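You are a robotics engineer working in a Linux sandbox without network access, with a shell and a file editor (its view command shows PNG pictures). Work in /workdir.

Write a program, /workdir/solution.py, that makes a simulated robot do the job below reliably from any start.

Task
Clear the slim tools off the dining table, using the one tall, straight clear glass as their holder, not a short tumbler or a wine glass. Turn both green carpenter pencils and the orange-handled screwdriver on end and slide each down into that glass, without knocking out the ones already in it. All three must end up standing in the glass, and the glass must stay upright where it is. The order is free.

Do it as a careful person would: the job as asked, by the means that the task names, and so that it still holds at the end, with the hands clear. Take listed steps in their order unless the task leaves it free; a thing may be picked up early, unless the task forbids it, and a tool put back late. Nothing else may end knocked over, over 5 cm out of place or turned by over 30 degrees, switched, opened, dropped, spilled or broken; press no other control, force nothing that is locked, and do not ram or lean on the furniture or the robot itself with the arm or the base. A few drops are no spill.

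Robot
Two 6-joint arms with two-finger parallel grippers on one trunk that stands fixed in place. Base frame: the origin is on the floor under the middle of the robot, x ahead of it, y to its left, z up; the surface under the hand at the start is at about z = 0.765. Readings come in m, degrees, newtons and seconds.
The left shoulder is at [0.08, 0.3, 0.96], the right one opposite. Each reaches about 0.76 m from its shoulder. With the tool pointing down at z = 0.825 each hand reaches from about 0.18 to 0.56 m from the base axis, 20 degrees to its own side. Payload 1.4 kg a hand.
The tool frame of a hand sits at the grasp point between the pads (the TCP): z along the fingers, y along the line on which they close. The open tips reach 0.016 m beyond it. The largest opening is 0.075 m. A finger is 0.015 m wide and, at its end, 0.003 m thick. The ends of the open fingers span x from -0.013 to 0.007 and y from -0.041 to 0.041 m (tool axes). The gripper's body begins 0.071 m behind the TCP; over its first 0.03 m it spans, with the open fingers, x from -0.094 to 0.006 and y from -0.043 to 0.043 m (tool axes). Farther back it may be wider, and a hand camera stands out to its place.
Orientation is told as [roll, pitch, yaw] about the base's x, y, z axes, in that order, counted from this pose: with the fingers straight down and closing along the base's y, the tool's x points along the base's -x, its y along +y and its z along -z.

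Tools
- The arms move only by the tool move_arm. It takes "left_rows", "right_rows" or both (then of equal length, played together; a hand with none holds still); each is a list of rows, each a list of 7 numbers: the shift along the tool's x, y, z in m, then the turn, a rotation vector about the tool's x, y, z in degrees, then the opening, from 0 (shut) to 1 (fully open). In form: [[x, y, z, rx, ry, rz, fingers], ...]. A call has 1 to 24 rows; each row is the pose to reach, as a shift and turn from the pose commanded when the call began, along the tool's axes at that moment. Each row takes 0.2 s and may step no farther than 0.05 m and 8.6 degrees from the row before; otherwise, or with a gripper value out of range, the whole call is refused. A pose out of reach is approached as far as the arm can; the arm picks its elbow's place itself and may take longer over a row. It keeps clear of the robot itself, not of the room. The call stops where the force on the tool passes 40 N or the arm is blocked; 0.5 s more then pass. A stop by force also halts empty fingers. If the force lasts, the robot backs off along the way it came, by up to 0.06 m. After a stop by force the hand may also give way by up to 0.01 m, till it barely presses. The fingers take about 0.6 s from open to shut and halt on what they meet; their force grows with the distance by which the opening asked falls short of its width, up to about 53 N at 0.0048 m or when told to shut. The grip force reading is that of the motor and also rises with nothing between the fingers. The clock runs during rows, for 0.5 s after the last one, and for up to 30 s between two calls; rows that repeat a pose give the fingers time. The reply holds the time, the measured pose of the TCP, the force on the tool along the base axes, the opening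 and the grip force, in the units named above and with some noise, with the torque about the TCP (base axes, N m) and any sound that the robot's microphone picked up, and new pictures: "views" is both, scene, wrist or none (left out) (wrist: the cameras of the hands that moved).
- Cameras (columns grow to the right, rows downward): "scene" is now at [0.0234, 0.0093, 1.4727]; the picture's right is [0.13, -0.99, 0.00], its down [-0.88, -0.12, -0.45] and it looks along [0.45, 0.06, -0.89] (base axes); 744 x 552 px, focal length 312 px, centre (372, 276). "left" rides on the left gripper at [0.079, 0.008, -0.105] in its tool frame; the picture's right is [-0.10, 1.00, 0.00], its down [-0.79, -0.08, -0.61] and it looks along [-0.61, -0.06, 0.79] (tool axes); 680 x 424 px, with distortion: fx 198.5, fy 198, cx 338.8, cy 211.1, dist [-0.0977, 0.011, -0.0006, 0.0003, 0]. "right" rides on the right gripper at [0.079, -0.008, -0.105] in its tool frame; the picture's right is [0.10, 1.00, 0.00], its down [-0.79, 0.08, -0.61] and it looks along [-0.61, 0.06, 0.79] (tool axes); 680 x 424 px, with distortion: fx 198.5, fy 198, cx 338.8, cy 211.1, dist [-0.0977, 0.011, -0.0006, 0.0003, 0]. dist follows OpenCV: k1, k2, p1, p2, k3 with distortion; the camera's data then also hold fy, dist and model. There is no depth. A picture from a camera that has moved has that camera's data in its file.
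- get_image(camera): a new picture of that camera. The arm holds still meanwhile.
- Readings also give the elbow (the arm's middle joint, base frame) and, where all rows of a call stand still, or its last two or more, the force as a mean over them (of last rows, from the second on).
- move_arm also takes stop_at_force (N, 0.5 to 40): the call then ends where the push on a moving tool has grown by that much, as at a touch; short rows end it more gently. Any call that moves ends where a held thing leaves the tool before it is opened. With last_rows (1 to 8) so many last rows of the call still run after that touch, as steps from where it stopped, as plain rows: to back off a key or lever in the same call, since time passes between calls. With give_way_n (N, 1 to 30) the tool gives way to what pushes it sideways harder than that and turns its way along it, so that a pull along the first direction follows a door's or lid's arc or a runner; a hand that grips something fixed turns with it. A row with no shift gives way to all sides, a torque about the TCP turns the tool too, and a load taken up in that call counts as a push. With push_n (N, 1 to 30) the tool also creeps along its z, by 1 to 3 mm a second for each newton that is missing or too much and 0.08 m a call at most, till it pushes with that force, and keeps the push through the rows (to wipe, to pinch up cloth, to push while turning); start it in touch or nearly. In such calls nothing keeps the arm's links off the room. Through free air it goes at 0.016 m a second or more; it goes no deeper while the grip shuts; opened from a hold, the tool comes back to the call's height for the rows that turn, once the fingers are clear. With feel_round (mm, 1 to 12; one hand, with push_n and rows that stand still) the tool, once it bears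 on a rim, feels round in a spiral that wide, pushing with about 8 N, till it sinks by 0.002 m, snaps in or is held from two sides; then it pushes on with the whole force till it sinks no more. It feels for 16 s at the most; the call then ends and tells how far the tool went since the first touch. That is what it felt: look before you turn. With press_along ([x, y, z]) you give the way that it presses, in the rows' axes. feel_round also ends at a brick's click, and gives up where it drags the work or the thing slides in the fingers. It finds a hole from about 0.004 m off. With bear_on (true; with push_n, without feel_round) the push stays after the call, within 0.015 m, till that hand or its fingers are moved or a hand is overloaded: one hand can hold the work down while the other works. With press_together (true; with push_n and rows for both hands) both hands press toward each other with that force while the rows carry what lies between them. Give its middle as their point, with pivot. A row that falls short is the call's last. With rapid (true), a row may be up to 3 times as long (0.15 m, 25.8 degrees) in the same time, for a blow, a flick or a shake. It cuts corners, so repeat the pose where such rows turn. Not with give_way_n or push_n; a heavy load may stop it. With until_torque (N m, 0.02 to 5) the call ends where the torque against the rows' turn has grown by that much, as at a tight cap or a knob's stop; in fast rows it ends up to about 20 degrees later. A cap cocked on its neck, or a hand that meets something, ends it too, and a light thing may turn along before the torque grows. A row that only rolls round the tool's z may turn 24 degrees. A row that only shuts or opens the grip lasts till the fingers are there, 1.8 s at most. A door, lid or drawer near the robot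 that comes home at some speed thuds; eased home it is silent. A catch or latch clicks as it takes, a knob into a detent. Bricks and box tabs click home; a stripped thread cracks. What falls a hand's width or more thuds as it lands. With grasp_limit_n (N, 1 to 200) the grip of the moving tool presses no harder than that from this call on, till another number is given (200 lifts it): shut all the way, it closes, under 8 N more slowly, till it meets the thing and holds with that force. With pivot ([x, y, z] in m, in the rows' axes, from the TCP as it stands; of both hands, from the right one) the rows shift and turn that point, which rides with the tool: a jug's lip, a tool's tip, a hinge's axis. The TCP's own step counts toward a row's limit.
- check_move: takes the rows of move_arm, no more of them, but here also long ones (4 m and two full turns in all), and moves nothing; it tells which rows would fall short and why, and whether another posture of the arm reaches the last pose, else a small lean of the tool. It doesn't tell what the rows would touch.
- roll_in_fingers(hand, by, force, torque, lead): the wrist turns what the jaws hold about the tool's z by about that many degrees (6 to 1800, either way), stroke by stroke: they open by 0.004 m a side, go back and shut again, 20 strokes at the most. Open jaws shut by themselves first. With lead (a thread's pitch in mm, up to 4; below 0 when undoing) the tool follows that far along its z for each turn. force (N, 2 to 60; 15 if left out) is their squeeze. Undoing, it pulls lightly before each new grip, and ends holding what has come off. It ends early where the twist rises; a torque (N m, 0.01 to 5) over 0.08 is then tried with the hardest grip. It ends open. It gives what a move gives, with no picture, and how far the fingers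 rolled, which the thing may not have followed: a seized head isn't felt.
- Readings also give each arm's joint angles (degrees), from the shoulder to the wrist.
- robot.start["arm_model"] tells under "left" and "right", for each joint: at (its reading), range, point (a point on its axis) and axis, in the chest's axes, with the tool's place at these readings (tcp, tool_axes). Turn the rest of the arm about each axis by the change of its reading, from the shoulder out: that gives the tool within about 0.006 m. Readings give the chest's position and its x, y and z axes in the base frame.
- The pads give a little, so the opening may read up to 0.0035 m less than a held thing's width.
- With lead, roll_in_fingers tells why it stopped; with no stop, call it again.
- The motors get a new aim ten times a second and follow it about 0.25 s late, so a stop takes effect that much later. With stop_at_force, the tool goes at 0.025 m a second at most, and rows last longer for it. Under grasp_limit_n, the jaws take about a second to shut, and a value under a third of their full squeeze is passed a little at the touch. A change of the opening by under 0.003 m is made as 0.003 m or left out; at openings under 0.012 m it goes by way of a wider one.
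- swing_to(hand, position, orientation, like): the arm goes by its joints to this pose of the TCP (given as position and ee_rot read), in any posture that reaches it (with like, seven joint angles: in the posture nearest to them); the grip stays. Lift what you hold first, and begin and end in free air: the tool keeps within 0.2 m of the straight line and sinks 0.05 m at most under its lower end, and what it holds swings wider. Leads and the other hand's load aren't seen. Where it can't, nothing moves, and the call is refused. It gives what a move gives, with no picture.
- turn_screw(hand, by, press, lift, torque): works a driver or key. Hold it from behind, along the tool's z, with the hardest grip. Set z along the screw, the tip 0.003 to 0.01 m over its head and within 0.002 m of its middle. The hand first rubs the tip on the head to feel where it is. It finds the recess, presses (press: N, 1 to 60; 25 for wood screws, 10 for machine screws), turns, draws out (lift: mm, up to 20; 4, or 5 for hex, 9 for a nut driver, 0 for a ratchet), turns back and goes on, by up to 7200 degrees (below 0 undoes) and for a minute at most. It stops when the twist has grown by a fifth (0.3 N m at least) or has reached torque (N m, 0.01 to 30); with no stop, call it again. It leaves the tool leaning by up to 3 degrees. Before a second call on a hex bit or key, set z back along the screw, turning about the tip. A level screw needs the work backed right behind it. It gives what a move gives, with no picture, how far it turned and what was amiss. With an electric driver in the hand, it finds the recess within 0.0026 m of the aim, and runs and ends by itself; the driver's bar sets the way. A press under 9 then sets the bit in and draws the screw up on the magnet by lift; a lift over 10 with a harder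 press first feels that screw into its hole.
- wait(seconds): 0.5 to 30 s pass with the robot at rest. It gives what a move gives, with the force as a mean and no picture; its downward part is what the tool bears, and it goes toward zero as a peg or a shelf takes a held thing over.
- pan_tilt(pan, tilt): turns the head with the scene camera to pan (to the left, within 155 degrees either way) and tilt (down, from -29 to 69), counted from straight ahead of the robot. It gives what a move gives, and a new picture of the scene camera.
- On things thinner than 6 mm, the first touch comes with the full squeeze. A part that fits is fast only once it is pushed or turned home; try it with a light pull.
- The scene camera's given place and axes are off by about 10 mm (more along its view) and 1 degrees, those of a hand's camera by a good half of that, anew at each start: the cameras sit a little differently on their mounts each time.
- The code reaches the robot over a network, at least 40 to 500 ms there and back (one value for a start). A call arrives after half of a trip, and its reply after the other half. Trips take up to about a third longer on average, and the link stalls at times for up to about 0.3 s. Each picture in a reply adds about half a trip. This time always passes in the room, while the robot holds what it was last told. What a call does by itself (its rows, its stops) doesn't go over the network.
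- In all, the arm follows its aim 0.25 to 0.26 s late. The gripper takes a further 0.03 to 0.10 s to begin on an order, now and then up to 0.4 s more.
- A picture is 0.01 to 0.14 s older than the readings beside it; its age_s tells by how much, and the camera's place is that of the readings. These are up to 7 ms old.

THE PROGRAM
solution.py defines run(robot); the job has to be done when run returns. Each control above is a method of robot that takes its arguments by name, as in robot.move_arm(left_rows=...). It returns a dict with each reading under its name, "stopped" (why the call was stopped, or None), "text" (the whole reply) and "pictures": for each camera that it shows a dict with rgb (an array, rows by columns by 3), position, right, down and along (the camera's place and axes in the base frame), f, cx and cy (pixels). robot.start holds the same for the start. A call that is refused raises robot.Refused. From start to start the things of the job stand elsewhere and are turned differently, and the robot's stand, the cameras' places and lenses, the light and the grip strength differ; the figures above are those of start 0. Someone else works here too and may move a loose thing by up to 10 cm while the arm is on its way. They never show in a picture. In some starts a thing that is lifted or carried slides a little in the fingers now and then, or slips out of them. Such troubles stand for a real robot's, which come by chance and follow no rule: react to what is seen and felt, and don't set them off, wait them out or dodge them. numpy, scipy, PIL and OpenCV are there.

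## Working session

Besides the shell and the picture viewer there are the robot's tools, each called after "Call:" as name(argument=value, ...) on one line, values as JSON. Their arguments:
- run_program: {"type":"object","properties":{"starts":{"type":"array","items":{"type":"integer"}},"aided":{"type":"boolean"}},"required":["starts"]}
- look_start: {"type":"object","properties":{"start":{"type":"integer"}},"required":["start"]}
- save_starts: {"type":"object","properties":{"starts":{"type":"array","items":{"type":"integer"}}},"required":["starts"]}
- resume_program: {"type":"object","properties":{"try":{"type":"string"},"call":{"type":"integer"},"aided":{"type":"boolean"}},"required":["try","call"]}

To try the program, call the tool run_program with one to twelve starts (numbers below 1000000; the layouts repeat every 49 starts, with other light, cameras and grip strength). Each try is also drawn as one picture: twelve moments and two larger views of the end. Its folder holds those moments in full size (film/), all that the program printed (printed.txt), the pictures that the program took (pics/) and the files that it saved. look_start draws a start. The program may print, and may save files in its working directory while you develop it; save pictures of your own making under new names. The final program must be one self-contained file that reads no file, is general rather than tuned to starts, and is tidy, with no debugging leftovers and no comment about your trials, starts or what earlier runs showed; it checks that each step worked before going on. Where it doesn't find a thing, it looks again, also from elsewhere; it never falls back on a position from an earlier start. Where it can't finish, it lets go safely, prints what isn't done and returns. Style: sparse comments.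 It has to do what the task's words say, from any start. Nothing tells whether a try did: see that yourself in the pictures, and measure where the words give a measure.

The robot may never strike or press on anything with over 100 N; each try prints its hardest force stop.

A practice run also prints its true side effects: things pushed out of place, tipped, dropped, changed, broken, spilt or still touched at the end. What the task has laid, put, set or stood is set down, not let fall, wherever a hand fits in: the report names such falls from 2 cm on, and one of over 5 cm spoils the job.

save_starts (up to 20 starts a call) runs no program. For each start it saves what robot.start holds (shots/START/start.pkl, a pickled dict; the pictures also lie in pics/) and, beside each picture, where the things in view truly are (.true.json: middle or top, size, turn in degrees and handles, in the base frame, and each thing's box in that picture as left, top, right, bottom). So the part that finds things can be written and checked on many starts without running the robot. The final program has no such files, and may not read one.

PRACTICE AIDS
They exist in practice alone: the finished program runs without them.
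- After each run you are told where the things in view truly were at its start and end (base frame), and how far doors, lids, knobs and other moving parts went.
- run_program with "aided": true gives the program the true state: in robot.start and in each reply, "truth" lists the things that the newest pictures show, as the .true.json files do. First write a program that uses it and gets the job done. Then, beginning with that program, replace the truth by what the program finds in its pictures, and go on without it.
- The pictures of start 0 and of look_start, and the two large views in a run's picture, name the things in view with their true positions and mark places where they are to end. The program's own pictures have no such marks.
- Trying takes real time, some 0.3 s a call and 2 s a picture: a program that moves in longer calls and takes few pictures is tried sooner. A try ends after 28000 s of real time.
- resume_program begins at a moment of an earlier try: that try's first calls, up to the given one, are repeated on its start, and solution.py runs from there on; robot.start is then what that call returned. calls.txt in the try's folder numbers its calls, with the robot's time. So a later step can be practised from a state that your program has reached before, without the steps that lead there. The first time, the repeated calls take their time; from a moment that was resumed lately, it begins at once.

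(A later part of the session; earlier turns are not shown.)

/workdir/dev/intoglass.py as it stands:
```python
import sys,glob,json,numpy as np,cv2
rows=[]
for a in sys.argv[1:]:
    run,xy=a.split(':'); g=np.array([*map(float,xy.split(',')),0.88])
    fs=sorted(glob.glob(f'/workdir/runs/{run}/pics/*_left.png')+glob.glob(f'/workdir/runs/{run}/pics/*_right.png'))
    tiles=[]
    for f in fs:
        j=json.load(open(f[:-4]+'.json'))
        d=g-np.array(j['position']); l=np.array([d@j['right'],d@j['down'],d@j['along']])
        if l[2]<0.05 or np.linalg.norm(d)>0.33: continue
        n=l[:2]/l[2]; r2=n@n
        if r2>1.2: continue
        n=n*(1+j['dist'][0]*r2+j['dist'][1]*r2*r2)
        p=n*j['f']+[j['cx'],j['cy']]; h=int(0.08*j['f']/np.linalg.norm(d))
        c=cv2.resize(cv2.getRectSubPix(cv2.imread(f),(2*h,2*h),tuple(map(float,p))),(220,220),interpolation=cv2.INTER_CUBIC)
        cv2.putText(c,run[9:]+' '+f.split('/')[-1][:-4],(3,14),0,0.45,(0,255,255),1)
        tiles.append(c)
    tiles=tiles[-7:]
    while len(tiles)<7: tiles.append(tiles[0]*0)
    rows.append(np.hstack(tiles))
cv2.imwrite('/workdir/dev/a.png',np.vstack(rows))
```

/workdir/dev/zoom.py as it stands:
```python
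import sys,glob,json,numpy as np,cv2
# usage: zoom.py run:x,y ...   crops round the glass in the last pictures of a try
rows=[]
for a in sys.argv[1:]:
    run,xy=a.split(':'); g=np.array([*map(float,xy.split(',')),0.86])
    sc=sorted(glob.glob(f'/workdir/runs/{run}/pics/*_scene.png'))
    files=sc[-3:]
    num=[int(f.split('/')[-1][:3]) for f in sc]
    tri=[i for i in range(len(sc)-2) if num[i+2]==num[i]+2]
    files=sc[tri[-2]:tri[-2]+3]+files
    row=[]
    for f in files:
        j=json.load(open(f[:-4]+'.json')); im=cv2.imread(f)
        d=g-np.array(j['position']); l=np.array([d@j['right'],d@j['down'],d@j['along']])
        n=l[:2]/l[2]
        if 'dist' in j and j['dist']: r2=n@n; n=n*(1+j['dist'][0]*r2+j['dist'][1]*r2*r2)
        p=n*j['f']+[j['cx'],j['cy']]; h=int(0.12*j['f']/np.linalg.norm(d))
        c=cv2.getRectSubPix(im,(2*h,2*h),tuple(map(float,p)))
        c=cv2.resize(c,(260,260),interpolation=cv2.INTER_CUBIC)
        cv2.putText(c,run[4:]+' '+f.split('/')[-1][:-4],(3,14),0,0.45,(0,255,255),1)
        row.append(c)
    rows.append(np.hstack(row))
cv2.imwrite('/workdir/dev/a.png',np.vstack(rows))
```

Call:
run_program(starts=[438115,306066,522649,407549,68376,794214,857525,147324,205441,604906,665399,120974])

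```text
start 438115: the program ran to its end; ended at 407 s after 195 calls; force stops 0; side effects: none; picture: runs/051_start438115/film.png
truly, at the start (base frame, m): carpenter pencil middle [0.381, -0.154, 0.768], turned 146.0 degrees; tall glass middle [0.479, -0.019, 0.84], turned -56.0 degrees; carpenter pencil middle [0.455, -0.349, 0.768], turned -101.0 degrees; cross screwdriver middle [0.575, 0.194, 0.78], turned -61.0 degrees; vegetable oil bottle middle [0.6, -0.536, 0.905], turned 101.0 degrees; lid middle [0.6, -0.536, 1.036], turned 101.0 degrees; elderflower bottle middle [0.6, -0.624, 0.918], turned 109.0 degrees; lid middle [0.6, -0.624, 1.06], turned 109.0 degrees; blue-rimmed plate middle [0.785, 0.15, 0.786], turned 89.0 degrees; blue-rimmed plate middle [0.784, 0.15, 0.78], turned 91.0 degrees; blue-rimmed plate middle [0.784, 0.151, 0.773], turned 91.0 degrees; bottle tray middle [0.6, -0.67, 0.775], turned 90.0 degrees
truly, at the end (base frame, m): carpenter pencil middle [0.484, -0.009, 0.847], turned -111.0 degrees; tall glass middle [0.479, -0.019, 0.84], turned -56.0 degrees; carpenter pencil middle [0.487, -0.026, 0.847], turned -153.0 degrees; cross screwdriver middle [0.472, -0.027, 0.879], turned 132.0 degrees
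Setback: the pencil is no longer where it was
All three stand in the glass.

start 306066: the program ran to its end; ended at 428 s after 187 calls; force stops 0; side effects: none; picture: runs/051_start306066/film.png
truly, at the start (base frame, m): carpenter pencil middle [0.366, -0.076, 0.768], turned 83.0 degrees; tall glass middle [0.527, 0.047, 0.84], turned 113.0 degrees; carpenter pencil middle [0.342, -0.232, 0.768], turned -172.0 degrees; cross screwdriver middle [0.359, 0.375, 0.78], turned -43.0 degrees; vegetable oil bottle middle [0.55, -0.486, 0.905], turned 101.0 degrees; elderflower bottle middle [0.55, -0.574, 0.918], turned 109.0 degrees; blue-rimmed plate middle [0.735, 0.2, 0.786], turned 89.0 degrees; blue-rimmed plate middle [0.734, 0.2, 0.78], turned 91.0 degrees; blue-rimmed plate middle [0.734, 0.201, 0.773], turned 91.0 degrees; bottle tray middle [0.55, -0.62, 0.775], turned 90.0 degrees; condiment bottle middle [0.55, -0.662, 0.885], turned 85.0 degrees; wine glass middle [0.788, -0.467, 0.852], turned 93.0 degrees
truly, at the end (base frame, m): carpenter pencil middle [0.534, 0.051, 0.846], turned -97.0 degrees; tall glass middle [0.527, 0.047, 0.84], turned 112.0 degrees; carpenter pencil middle [0.525, 0.058, 0.847], turned -69.0 degrees; cross screwdriver middle [0.526, 0.039, 0.879], turned 160.0 degrees
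All three stand in the glass.

start 522649: the program ran to its end; ended at 378 s after 176 calls; force stops 0; side effects: none; picture: runs/051_start522649/film.png
truly, at the start (base frame, m): carpenter pencil middle [0.41, -0.112, 0.768], turned -176.0 degrees; tall glass middle [0.426, -0.005, 0.84], turned 28.0 degrees; carpenter pencil middle [0.423, -0.373, 0.768], turned -155.0 degrees; cross screwdriver middle [0.343, 0.236, 0.78], turned 78.0 degrees; vegetable oil bottle middle [0.55, -0.486, 0.905], turned 101.0 degrees; elderflower bottle middle [0.55, -0.574, 0.918], turned 109.0 degrees; lid middle [0.55, -0.574, 1.06], turned 109.0 degrees; blue-rimmed plate middle [0.735, 0.2, 0.786], turned 89.0 degrees; blue-rimmed plate middle [0.734, 0.2, 0.78], turned 91.0 degrees; blue-rimmed plate middle [0.734, 0.201, 0.773], turned 91.0 degrees; bottle tray middle [0.55, -0.62, 0.775], turned 90.0 degrees; condiment bottle middle [0.55, -0.662, 0.885], turned 85.0 degrees; wine glass middle [0.788, -0.467, 0.852], turned 93.0 degrees
truly, at the end (base frame, m): carpenter pencil middle [0.423, -0.003, 0.846], turned -58.0 degrees; tall glass middle [0.426, -0.005, 0.84], turned 28.0 degrees; carpenter pencil middle [0.427, 0.006, 0.847], turned -103.0 degrees; cross screwdriver middle [0.423, -0.008, 0.877], turned 8.0 degrees
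All three stand in the glass.

start 407549: the program ran to its end; ended at 461 s after 203 calls; force stops 0; side effects: none; picture: runs/051_start407549/film.png
truly, at the start (base frame, m): carpenter pencil middle [0.307, -0.076, 0.768], turned 93.0 degrees; tall glass middle [0.436, 0.12, 0.84], turned 0.0 degrees; carpenter pencil middle [0.297, -0.263, 0.768], turned 27.0 degrees; cross screwdriver middle [0.462, 0.275, 0.78], turned -159.0 degrees; vegetable oil bottle middle [0.6, -0.586, 0.905], turned 101.0 degrees; lid middle [0.6, -0.586, 1.036], turned 101.0 degrees; elderflower bottle middle [0.6, -0.674, 0.918], turned 109.0 degrees
truly, at the end (base frame, m): tall glass middle [0.436, 0.12, 0.84], turned 0.0 degrees; carpenter pencil middle [0.422, 0.129, 0.848], turned 84.0 degrees; cross screwdriver middle [0.433, 0.122, 0.876], turned -48.0 degrees
Setback: the right arm was stopped: stopped in row 5 (right hand): the held thing left the tool; the commanded pose is now the measured one
All three stand in the glass.

start 68376: the program ran to its end; ended at 360 s after 178 calls; force stops 0; side effects: none; picture: runs/051_start68376/film.png
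truly, at the start (base frame, m): carpenter pencil middle [0.461, -0.082, 0.768], turned -70.0 degrees; tall glass middle [0.39, 0.091, 0.84], turned -10.0 degrees; carpenter pencil middle [0.362, -0.164, 0.768], turned 55.0 degrees; cross screwdriver middle [0.347, 0.231, 0.78], turned 179.0 degrees; vegetable oil bottle middle [0.55, -0.536, 0.905], turned 101.0 degrees; lid middle [0.55, -0.536, 1.036], turned 101.0 degrees; elderflower bottle middle [0.55, -0.624, 0.918], turned 109.0 degrees; blue-rimmed plate middle [0.735, 0.15, 0.786], turned 89.0 degrees; blue-rimmed plate middle [0.734, 0.15, 0.78], turned 91.0 degrees; blue-rimmed plate middle [0.734, 0.151, 0.773], turned 91.0 degrees; lid middle [0.55, -0.624, 1.06], turned 109.0 degrees; bottle tray middle [0.55, -0.67, 0.775], turned 90.0 degrees; condiment bottle middle [0.55, -0.712, 0.885], turned 85.0 degrees; wine glass middle [0.788, -0.517, 0.852], turned 93.0 degrees
truly, at the end (base frame, m): carpenter pencil middle [0.399, 0.103, 0.848], turned 66.0 degrees; tall glass middle [0.39, 0.091, 0.84], turned -11.0 degrees; carpenter pencil middle [0.404, 0.086, 0.848], turned 16.0 degrees; cross screwdriver middle [0.389, 0.083, 0.879], turned 129.0 degrees
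All three stand in the glass.

start 794214: the program ran to its end; ended at 698 s after 276 calls; force stops 0; side effects: none; picture: runs/051_start794214/film.png
truly, at the start (base frame, m): carpenter pencil middle [0.388, -0.159, 0.768], turned -112.0 degrees; tall glass middle [0.518, 0.003, 0.84], turned -104.0 degrees; carpenter pencil middle [0.352, -0.354, 0.768], turned -52.0 degrees; cross screwdriver middle [0.33, 0.358, 0.78], turned -125.0 degrees; vegetable oil bottle middle [0.6, -0.536, 0.905], turned 101.0 degrees; lid middle [0.6, -0.536, 1.036], turned 101.0 degrees; elderflower bottle middle [0.6, -0.624, 0.918], turned 109.0 degrees; lid middle [0.6, -0.624, 1.06], turned 109.0 degrees; blue-rimmed plate middle [0.785, 0.15, 0.786], turned 89.0 degrees; blue-rimmed plate middle [0.784, 0.15, 0.78], turned 91.0 degrees; blue-rimmed plate middle [0.784, 0.151, 0.773], turned 91.0 degrees; bottle tray middle [0.6, -0.67, 0.775], turned 90.0 degrees
truly, at the end (base frame, m): carpenter pencil middle [0.525, 0.014, 0.847], turned -107.0 degrees; tall glass middle [0.518, 0.003, 0.84], turned -104.0 degrees; carpenter pencil middle [0.519, 0.007, 0.846], turned -78.0 degrees; cross screwdriver middle [0.518, -0.001, 0.878], turned 156.0 degrees
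Setback: the pencil is no longer where it was
Setback: the right arm was stopped: stopped in row 11 (right hand): the held thing left the tool; the commanded pose is now the measured one
Setback: the right arm was stopped: stopped in row 5 (right hand): the held thing left the tool; the commanded pose is now the measured one
All three stand in the glass.

start 857525: the program ran to its end; ended at 376 s after 189 calls; force stops 0; side effects: none; picture: runs/051_start857525/film.png
truly, at the start (base frame, m): carpenter pencil middle [0.482, -0.232, 0.768], turned 170.0 degrees; tall glass middle [0.502, -0.021, 0.84], turned 13.0 degrees; carpenter pencil middle [0.34, -0.415, 0.768], turned 63.0 degrees; cross screwdriver middle [0.53, 0.186, 0.78], turned -137.0 degrees; vegetable oil bottle middle [0.6, -0.536, 0.905], turned 101.0 degrees; lid middle [0.6, -0.536, 1.036], turned 101.0 degrees; elderflower bottle middle [0.6, -0.624, 0.918], turned 109.0 degrees; lid middle [0.6, -0.624, 1.06], turned 109.0 degrees; blue-rimmed plate middle [0.785, 0.15, 0.786], turned 89.0 degrees; blue-rimmed plate middle [0.784, 0.15, 0.78], turned 91.0 degrees; blue-rimmed plate middle [0.784, 0.151, 0.773], turned 91.0 degrees; bottle tray middle [0.6, -0.67, 0.775], turned 90.0 degrees
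truly, at the end (base frame, m): tall glass middle [0.502, -0.021, 0.84], turned 12.0 degrees; carpenter pencil middle [0.519, -0.022, 0.848], turned -170.0 degrees; cross screwdriver middle [0.492, -0.013, 0.878], turned -74.0 degrees
All three stand in the glass.

start 147324: the program ran to its end; ended at 395 s after 195 calls; force stops 0; side effects: none; picture: runs/051_start147324/film.png
truly, at the start (base frame, m): carpenter pencil middle [0.321, -0.134, 0.768], turned -100.0 degrees; tall glass middle [0.444, -0.097, 0.84], turned -32.0 degrees; carpenter pencil middle [0.451, -0.329, 0.768], turned -151.0 degrees; cross screwdriver middle [0.434, 0.066, 0.78], turned -103.0 degrees; vegetable oil bottle middle [0.6, -0.586, 0.905], turned 101.0 degrees; lid middle [0.6, -0.586, 1.036], turned 101.0 degrees; elderflower bottle middle [0.6, -0.674, 0.918], turned 109.0 degrees; blue-rimmed plate middle [0.785, 0.1, 0.786], turned 89.0 degrees; blue-rimmed plate middle [0.784, 0.1, 0.78], turned 91.0 degrees; blue-rimmed plate middle [0.784, 0.101, 0.773], turned 91.0 degrees
truly, at the end (base frame, m): carpenter pencil middle [0.447, -0.097, 0.846], turned -169.0 degrees; tall glass middle [0.444, -0.097, 0.84], turned -32.0 degrees; carpenter pencil middle [0.45, -0.088, 0.847], turned -107.0 degrees; cross screwdriver middle [0.434, -0.098, 0.877], turned -66.0 degrees
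Setback: the pencil is no longer where it was
All three stand in the glass.

start 205441: the program ran to its end; ended at 674 s after 289 calls; force stops 0; side effects: none; picture: runs/051_start205441/film.png
truly, at the start (base frame, m): carpenter pencil middle [0.34, -0.187, 0.768], turned -159.0 degrees; tall glass middle [0.438, -0.075, 0.84], turned -91.0 degrees; carpenter pencil middle [0.486, -0.335, 0.768], turned 131.0 degrees; cross screwdriver middle [0.328, 0.096, 0.78], turned 8.0 degrees; vegetable oil bottle middle [0.6, -0.536, 0.905], turned 101.0 degrees; lid middle [0.6, -0.536, 1.036], turned 101.0 degrees; elderflower bottle middle [0.6, -0.624, 0.918], turned 109.0 degrees; lid middle [0.6, -0.624, 1.06], turned 109.0 degrees; blue-rimmed plate middle [0.785, 0.15, 0.786], turned 89.0 degrees; blue-rimmed plate middle [0.784, 0.15, 0.78], turned 91.0 degrees; blue-rimmed plate middle [0.784, 0.151, 0.773], turned 91.0 degrees; bottle tray middle [0.6, -0.67, 0.775], turned 90.0 degrees
truly, at the end (base frame, m): carpenter pencil middle [0.444, -0.066, 0.847], turned -122.0 degrees; tall glass middle [0.438, -0.075, 0.84], turned -91.0 degrees; carpenter pencil middle [0.441, -0.074, 0.846], turned -159.0 degrees; cross screwdriver middle [0.429, -0.074, 0.876], turned -80.0 degrees
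Setback: the pencil is no longer where it was
All three stand in the glass.

start 604906: the program ran to its end; ended at 877 s after 341 calls; force stops 0; side effects: none; picture: runs/051_start604906/film.png
truly, at the start (base frame, m): carpenter pencil middle [0.094, -0.48, 0.768], turned 147.0 degrees; tall glass middle [0.224, -0.233, 0.84], turned 108.0 degrees; carpenter pencil middle [0.151, -0.575, 0.768], turned -132.0 degrees; cross screwdriver middle [0.409, -0.092, 0.78], turned 58.0 degrees; blue-rimmed plate middle [0.697, -0.414, 0.786], turned 44.0 degrees; blue-rimmed plate middle [0.696, -0.413, 0.78], turned 46.0 degrees; blue-rimmed plate middle [0.697, -0.413, 0.773], turned 46.0 degrees; tumbler middle [0.602, -0.687, 0.813], turned 46.0 degrees
truly, at the end (base frame, m): carpenter pencil middle [0.21, -0.243, 0.848], turned -108.0 degrees; tall glass middle [0.224, -0.233, 0.84], turned 108.0 degrees; carpenter pencil middle [0.22, -0.227, 0.846], turned -65.0 degrees; cross screwdriver middle [0.233, -0.225, 0.878], turned -68.0 degrees
All three stand in the glass.

start 665399: the program ran to its end; ended at 734 s after 308 calls; force stops 0; side effects: none; picture: runs/051_start665399/film.png
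truly, at the start (base frame, m): carpenter pencil middle [0.336, 0.129, 0.768], turned 19.0 degrees; tall glass middle [0.318, 0.24, 0.84], turned -39.0 degrees; carpenter pencil middle [0.567, 0.122, 0.768], turned 73.0 degrees; cross screwdriver middle [0.207, 0.518, 0.78], turned -5.0 degrees; blue-rimmed plate middle [0.414, 0.697, 0.786], turned 134.0 degrees; blue-rimmed plate middle [0.413, 0.696, 0.78], turned 136.0 degrees; blue-rimmed plate middle [0.413, 0.697, 0.773], turned 136.0 degrees; tumbler middle [0.687, 0.602, 0.813], turned 136.0 degrees; tumbler middle [0.753, 0.532, 0.813], turned 137.0 degrees; vegetable oil bottle middle [0.768, 0.081, 0.905], turned 146.0 degrees
truly, at the end (base frame, m): carpenter pencil middle [0.311, 0.236, 0.846], turned -64.0 degrees; tall glass middle [0.321, 0.241, 0.84], turned -43.0 degrees; carpenter pencil middle [0.318, 0.247, 0.846], turned -56.0 degrees; cross screwdriver middle [0.319, 0.235, 0.877], turned 22.0 degrees
Setback: the pencil is no longer where it was
All three stand in the glass.

start 120974: the program ran to its end; ended at 420 s after 188 calls; force stops 0; side effects: none; picture: runs/051_start120974/film.png
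truly, at the start (base frame, m): carpenter pencil middle [0.215, -0.35, 0.768], turned -27.0 degrees; tall glass middle [0.301, -0.188, 0.84], turned -39.0 degrees; carpenter pencil middle [0.087, -0.51, 0.768], turned -3.0 degrees; cross screwdriver middle [0.474, -0.158, 0.78], turned -79.0 degrees; blue-rimmed plate middle [0.697, -0.414, 0.786], turned 44.0 degrees; blue-rimmed plate middle [0.696, -0.413, 0.78], turned 46.0 degrees; blue-rimmed plate middle [0.697, -0.413, 0.773], turned 46.0 degrees; tumbler middle [0.602, -0.687, 0.813], turned 46.0 degrees
truly, at the end (base frame, m): carpenter pencil middle [0.303, -0.185, 0.847], turned 53.0 degrees; tall glass middle [0.301, -0.188, 0.84], turned -39.0 degrees; carpenter pencil middle [0.309, -0.179, 0.847], turned -123.0 degrees; cross screwdriver middle [0.294, -0.197, 0.878], turned -49.0 degrees
All three stand in the glass.
```

```bash
cd /workdir; A="051_start407549:0.436,0.12 051_start857525:0.502,-0.021"; OMP_NUM_THREADS=1 python3 dev/zoom.py $A; cp dev/a.png dev/b.png; OMP_NUM_THREADS=1 python3 dev/intoglass.py $A; python3 -c "
import cv2,numpy as np
a,b=cv2.imread('dev/a.png'),cv2.imread('dev/b.png'); w=max(a.shape[1],b.shape[1])
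cv2.imwrite('dev/a.png',np.vstack([np.pad(i,((0,0),(0,w-i.shape[1]),(0,0))) for i in (b,a)]))"
cmp solution.py dev/final_050.py && cmp solution.py runs/051_start120974/solution.py && echo same
echo slips: $(cat runs/05[01]_*/printed.txt | grep -c "left the tool") in $(grep -l "left the tool" runs/05[01]_*/printed.txt | wc -l) tries
cat runs/05[01]_*/printed.txt | sed 's/stopped in row.*hand)://' | sort | uniq -c; grep -n "#" solution.py | cut -c1-130; head -22 solution.py
```

```text
same
slips: 8 in 5 tries
     24 All three stand in the glass.
      2 Setback: the left arm was stopped:  the held thing left the tool; the commanded pose is now the measured one
      1 Setback: the pencil did not slide down
      8 Setback: the pencil is no longer where it was
      6 Setback: the right arm was stopped:  the held thing left the tool; the commanded pose is now the measured one
15:# Lengths run from the butt. The marks are the ends of the green paint, or the orange caps.
62:# Arm model
77:# Balls (x, y, z, radius) that cover the links, keyed by their frame in chain().
162:# Pictures
164:# marks: the butt's end first; clear: which marks are in plain view; sure: evidence for that order;
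165:# cut: one end goes on behind the robot.
420:    # A pencil stands straight, or else it leans on the wall.
462:# Estimation
573:# Obstacles and paths
724:            # The force reading is unreliable when the elbow is nearly straight.
735:# Motion
761:                # A swing to where the hand already is makes that the commanded pose again.
803:# Choice of grips
805:# at: the fingertips' place along the tool; side: +1 with the camera toward the tool's tip; angles in degrees:
806:# tilt of the fingers toward the camera's side, lean about the tool's axis, skew about the vertical.
828:# A flat grip on the shaft from the handle's side would set the camera down on the handle.
975:            # Let go with a lean, it falls against the wall and leaves the middle free.
996:                    # The glass should stay within reach if the tool swings a little in the fingers.
1060:# The job
1106:    # Looking
1160:        # Only the head is far enough to tell a shifted glass from other rings by its size.
1195:                # Either the tool was nudged, or the arm sags otherwise in this posture.
1374:    # Moving
1423:    # Handling
1552:            # It may have swung in the fingers; the cap tells where to seek the shaft next time.
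1567:        # Shift and yaw stay small between the pads.
1653:                # The handle rests on a pencil: rocking it tips that pencil toward the wall.
1694:    # The whole
"""Stands both carpenter pencils and the screwdriver in the tall glass."""
from collections import Counter, namedtuple
from itertools import combinations, product

import cv2
import numpy as np
from scipy import ndimage
from scipy.spatial.transform import Rotation

UP = np.array([0.0, 0.0, 1.0])
TABLE = 0.765
RIM, GLASS_FLOOR = TABLE + 0.15, TABLE + 0.012
BORE_RADIUS, RIM_RADIUS, GLASS_RADIUS = 0.029, 0.031, 0.032

# Lengths run from the butt. The marks are the ends of the green paint, or the orange caps.
Shape = namedtuple("Shape", "count length marks height width")
SHAPES = {
    "pencil": Shape(2, 0.142, (0.0, 0.121), 0.0035, 0.013),
    "screwdriver": Shape(1, 0.204, (0.008, 0.092), 0.0155, 0.033),
}
```

View /workdir/dev/a.png

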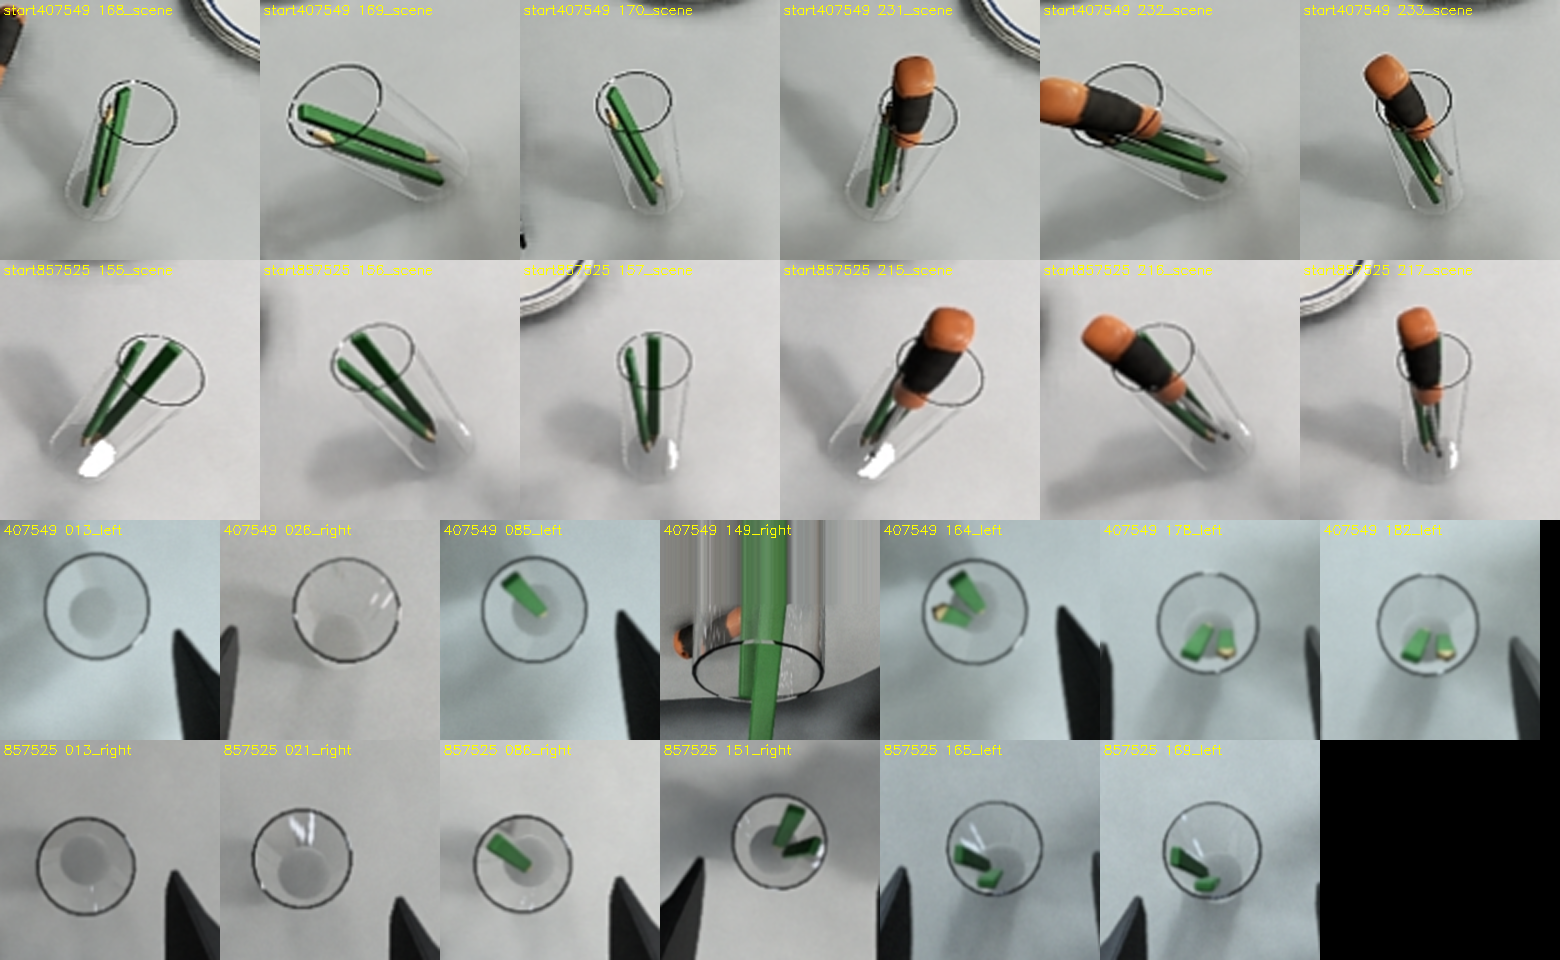

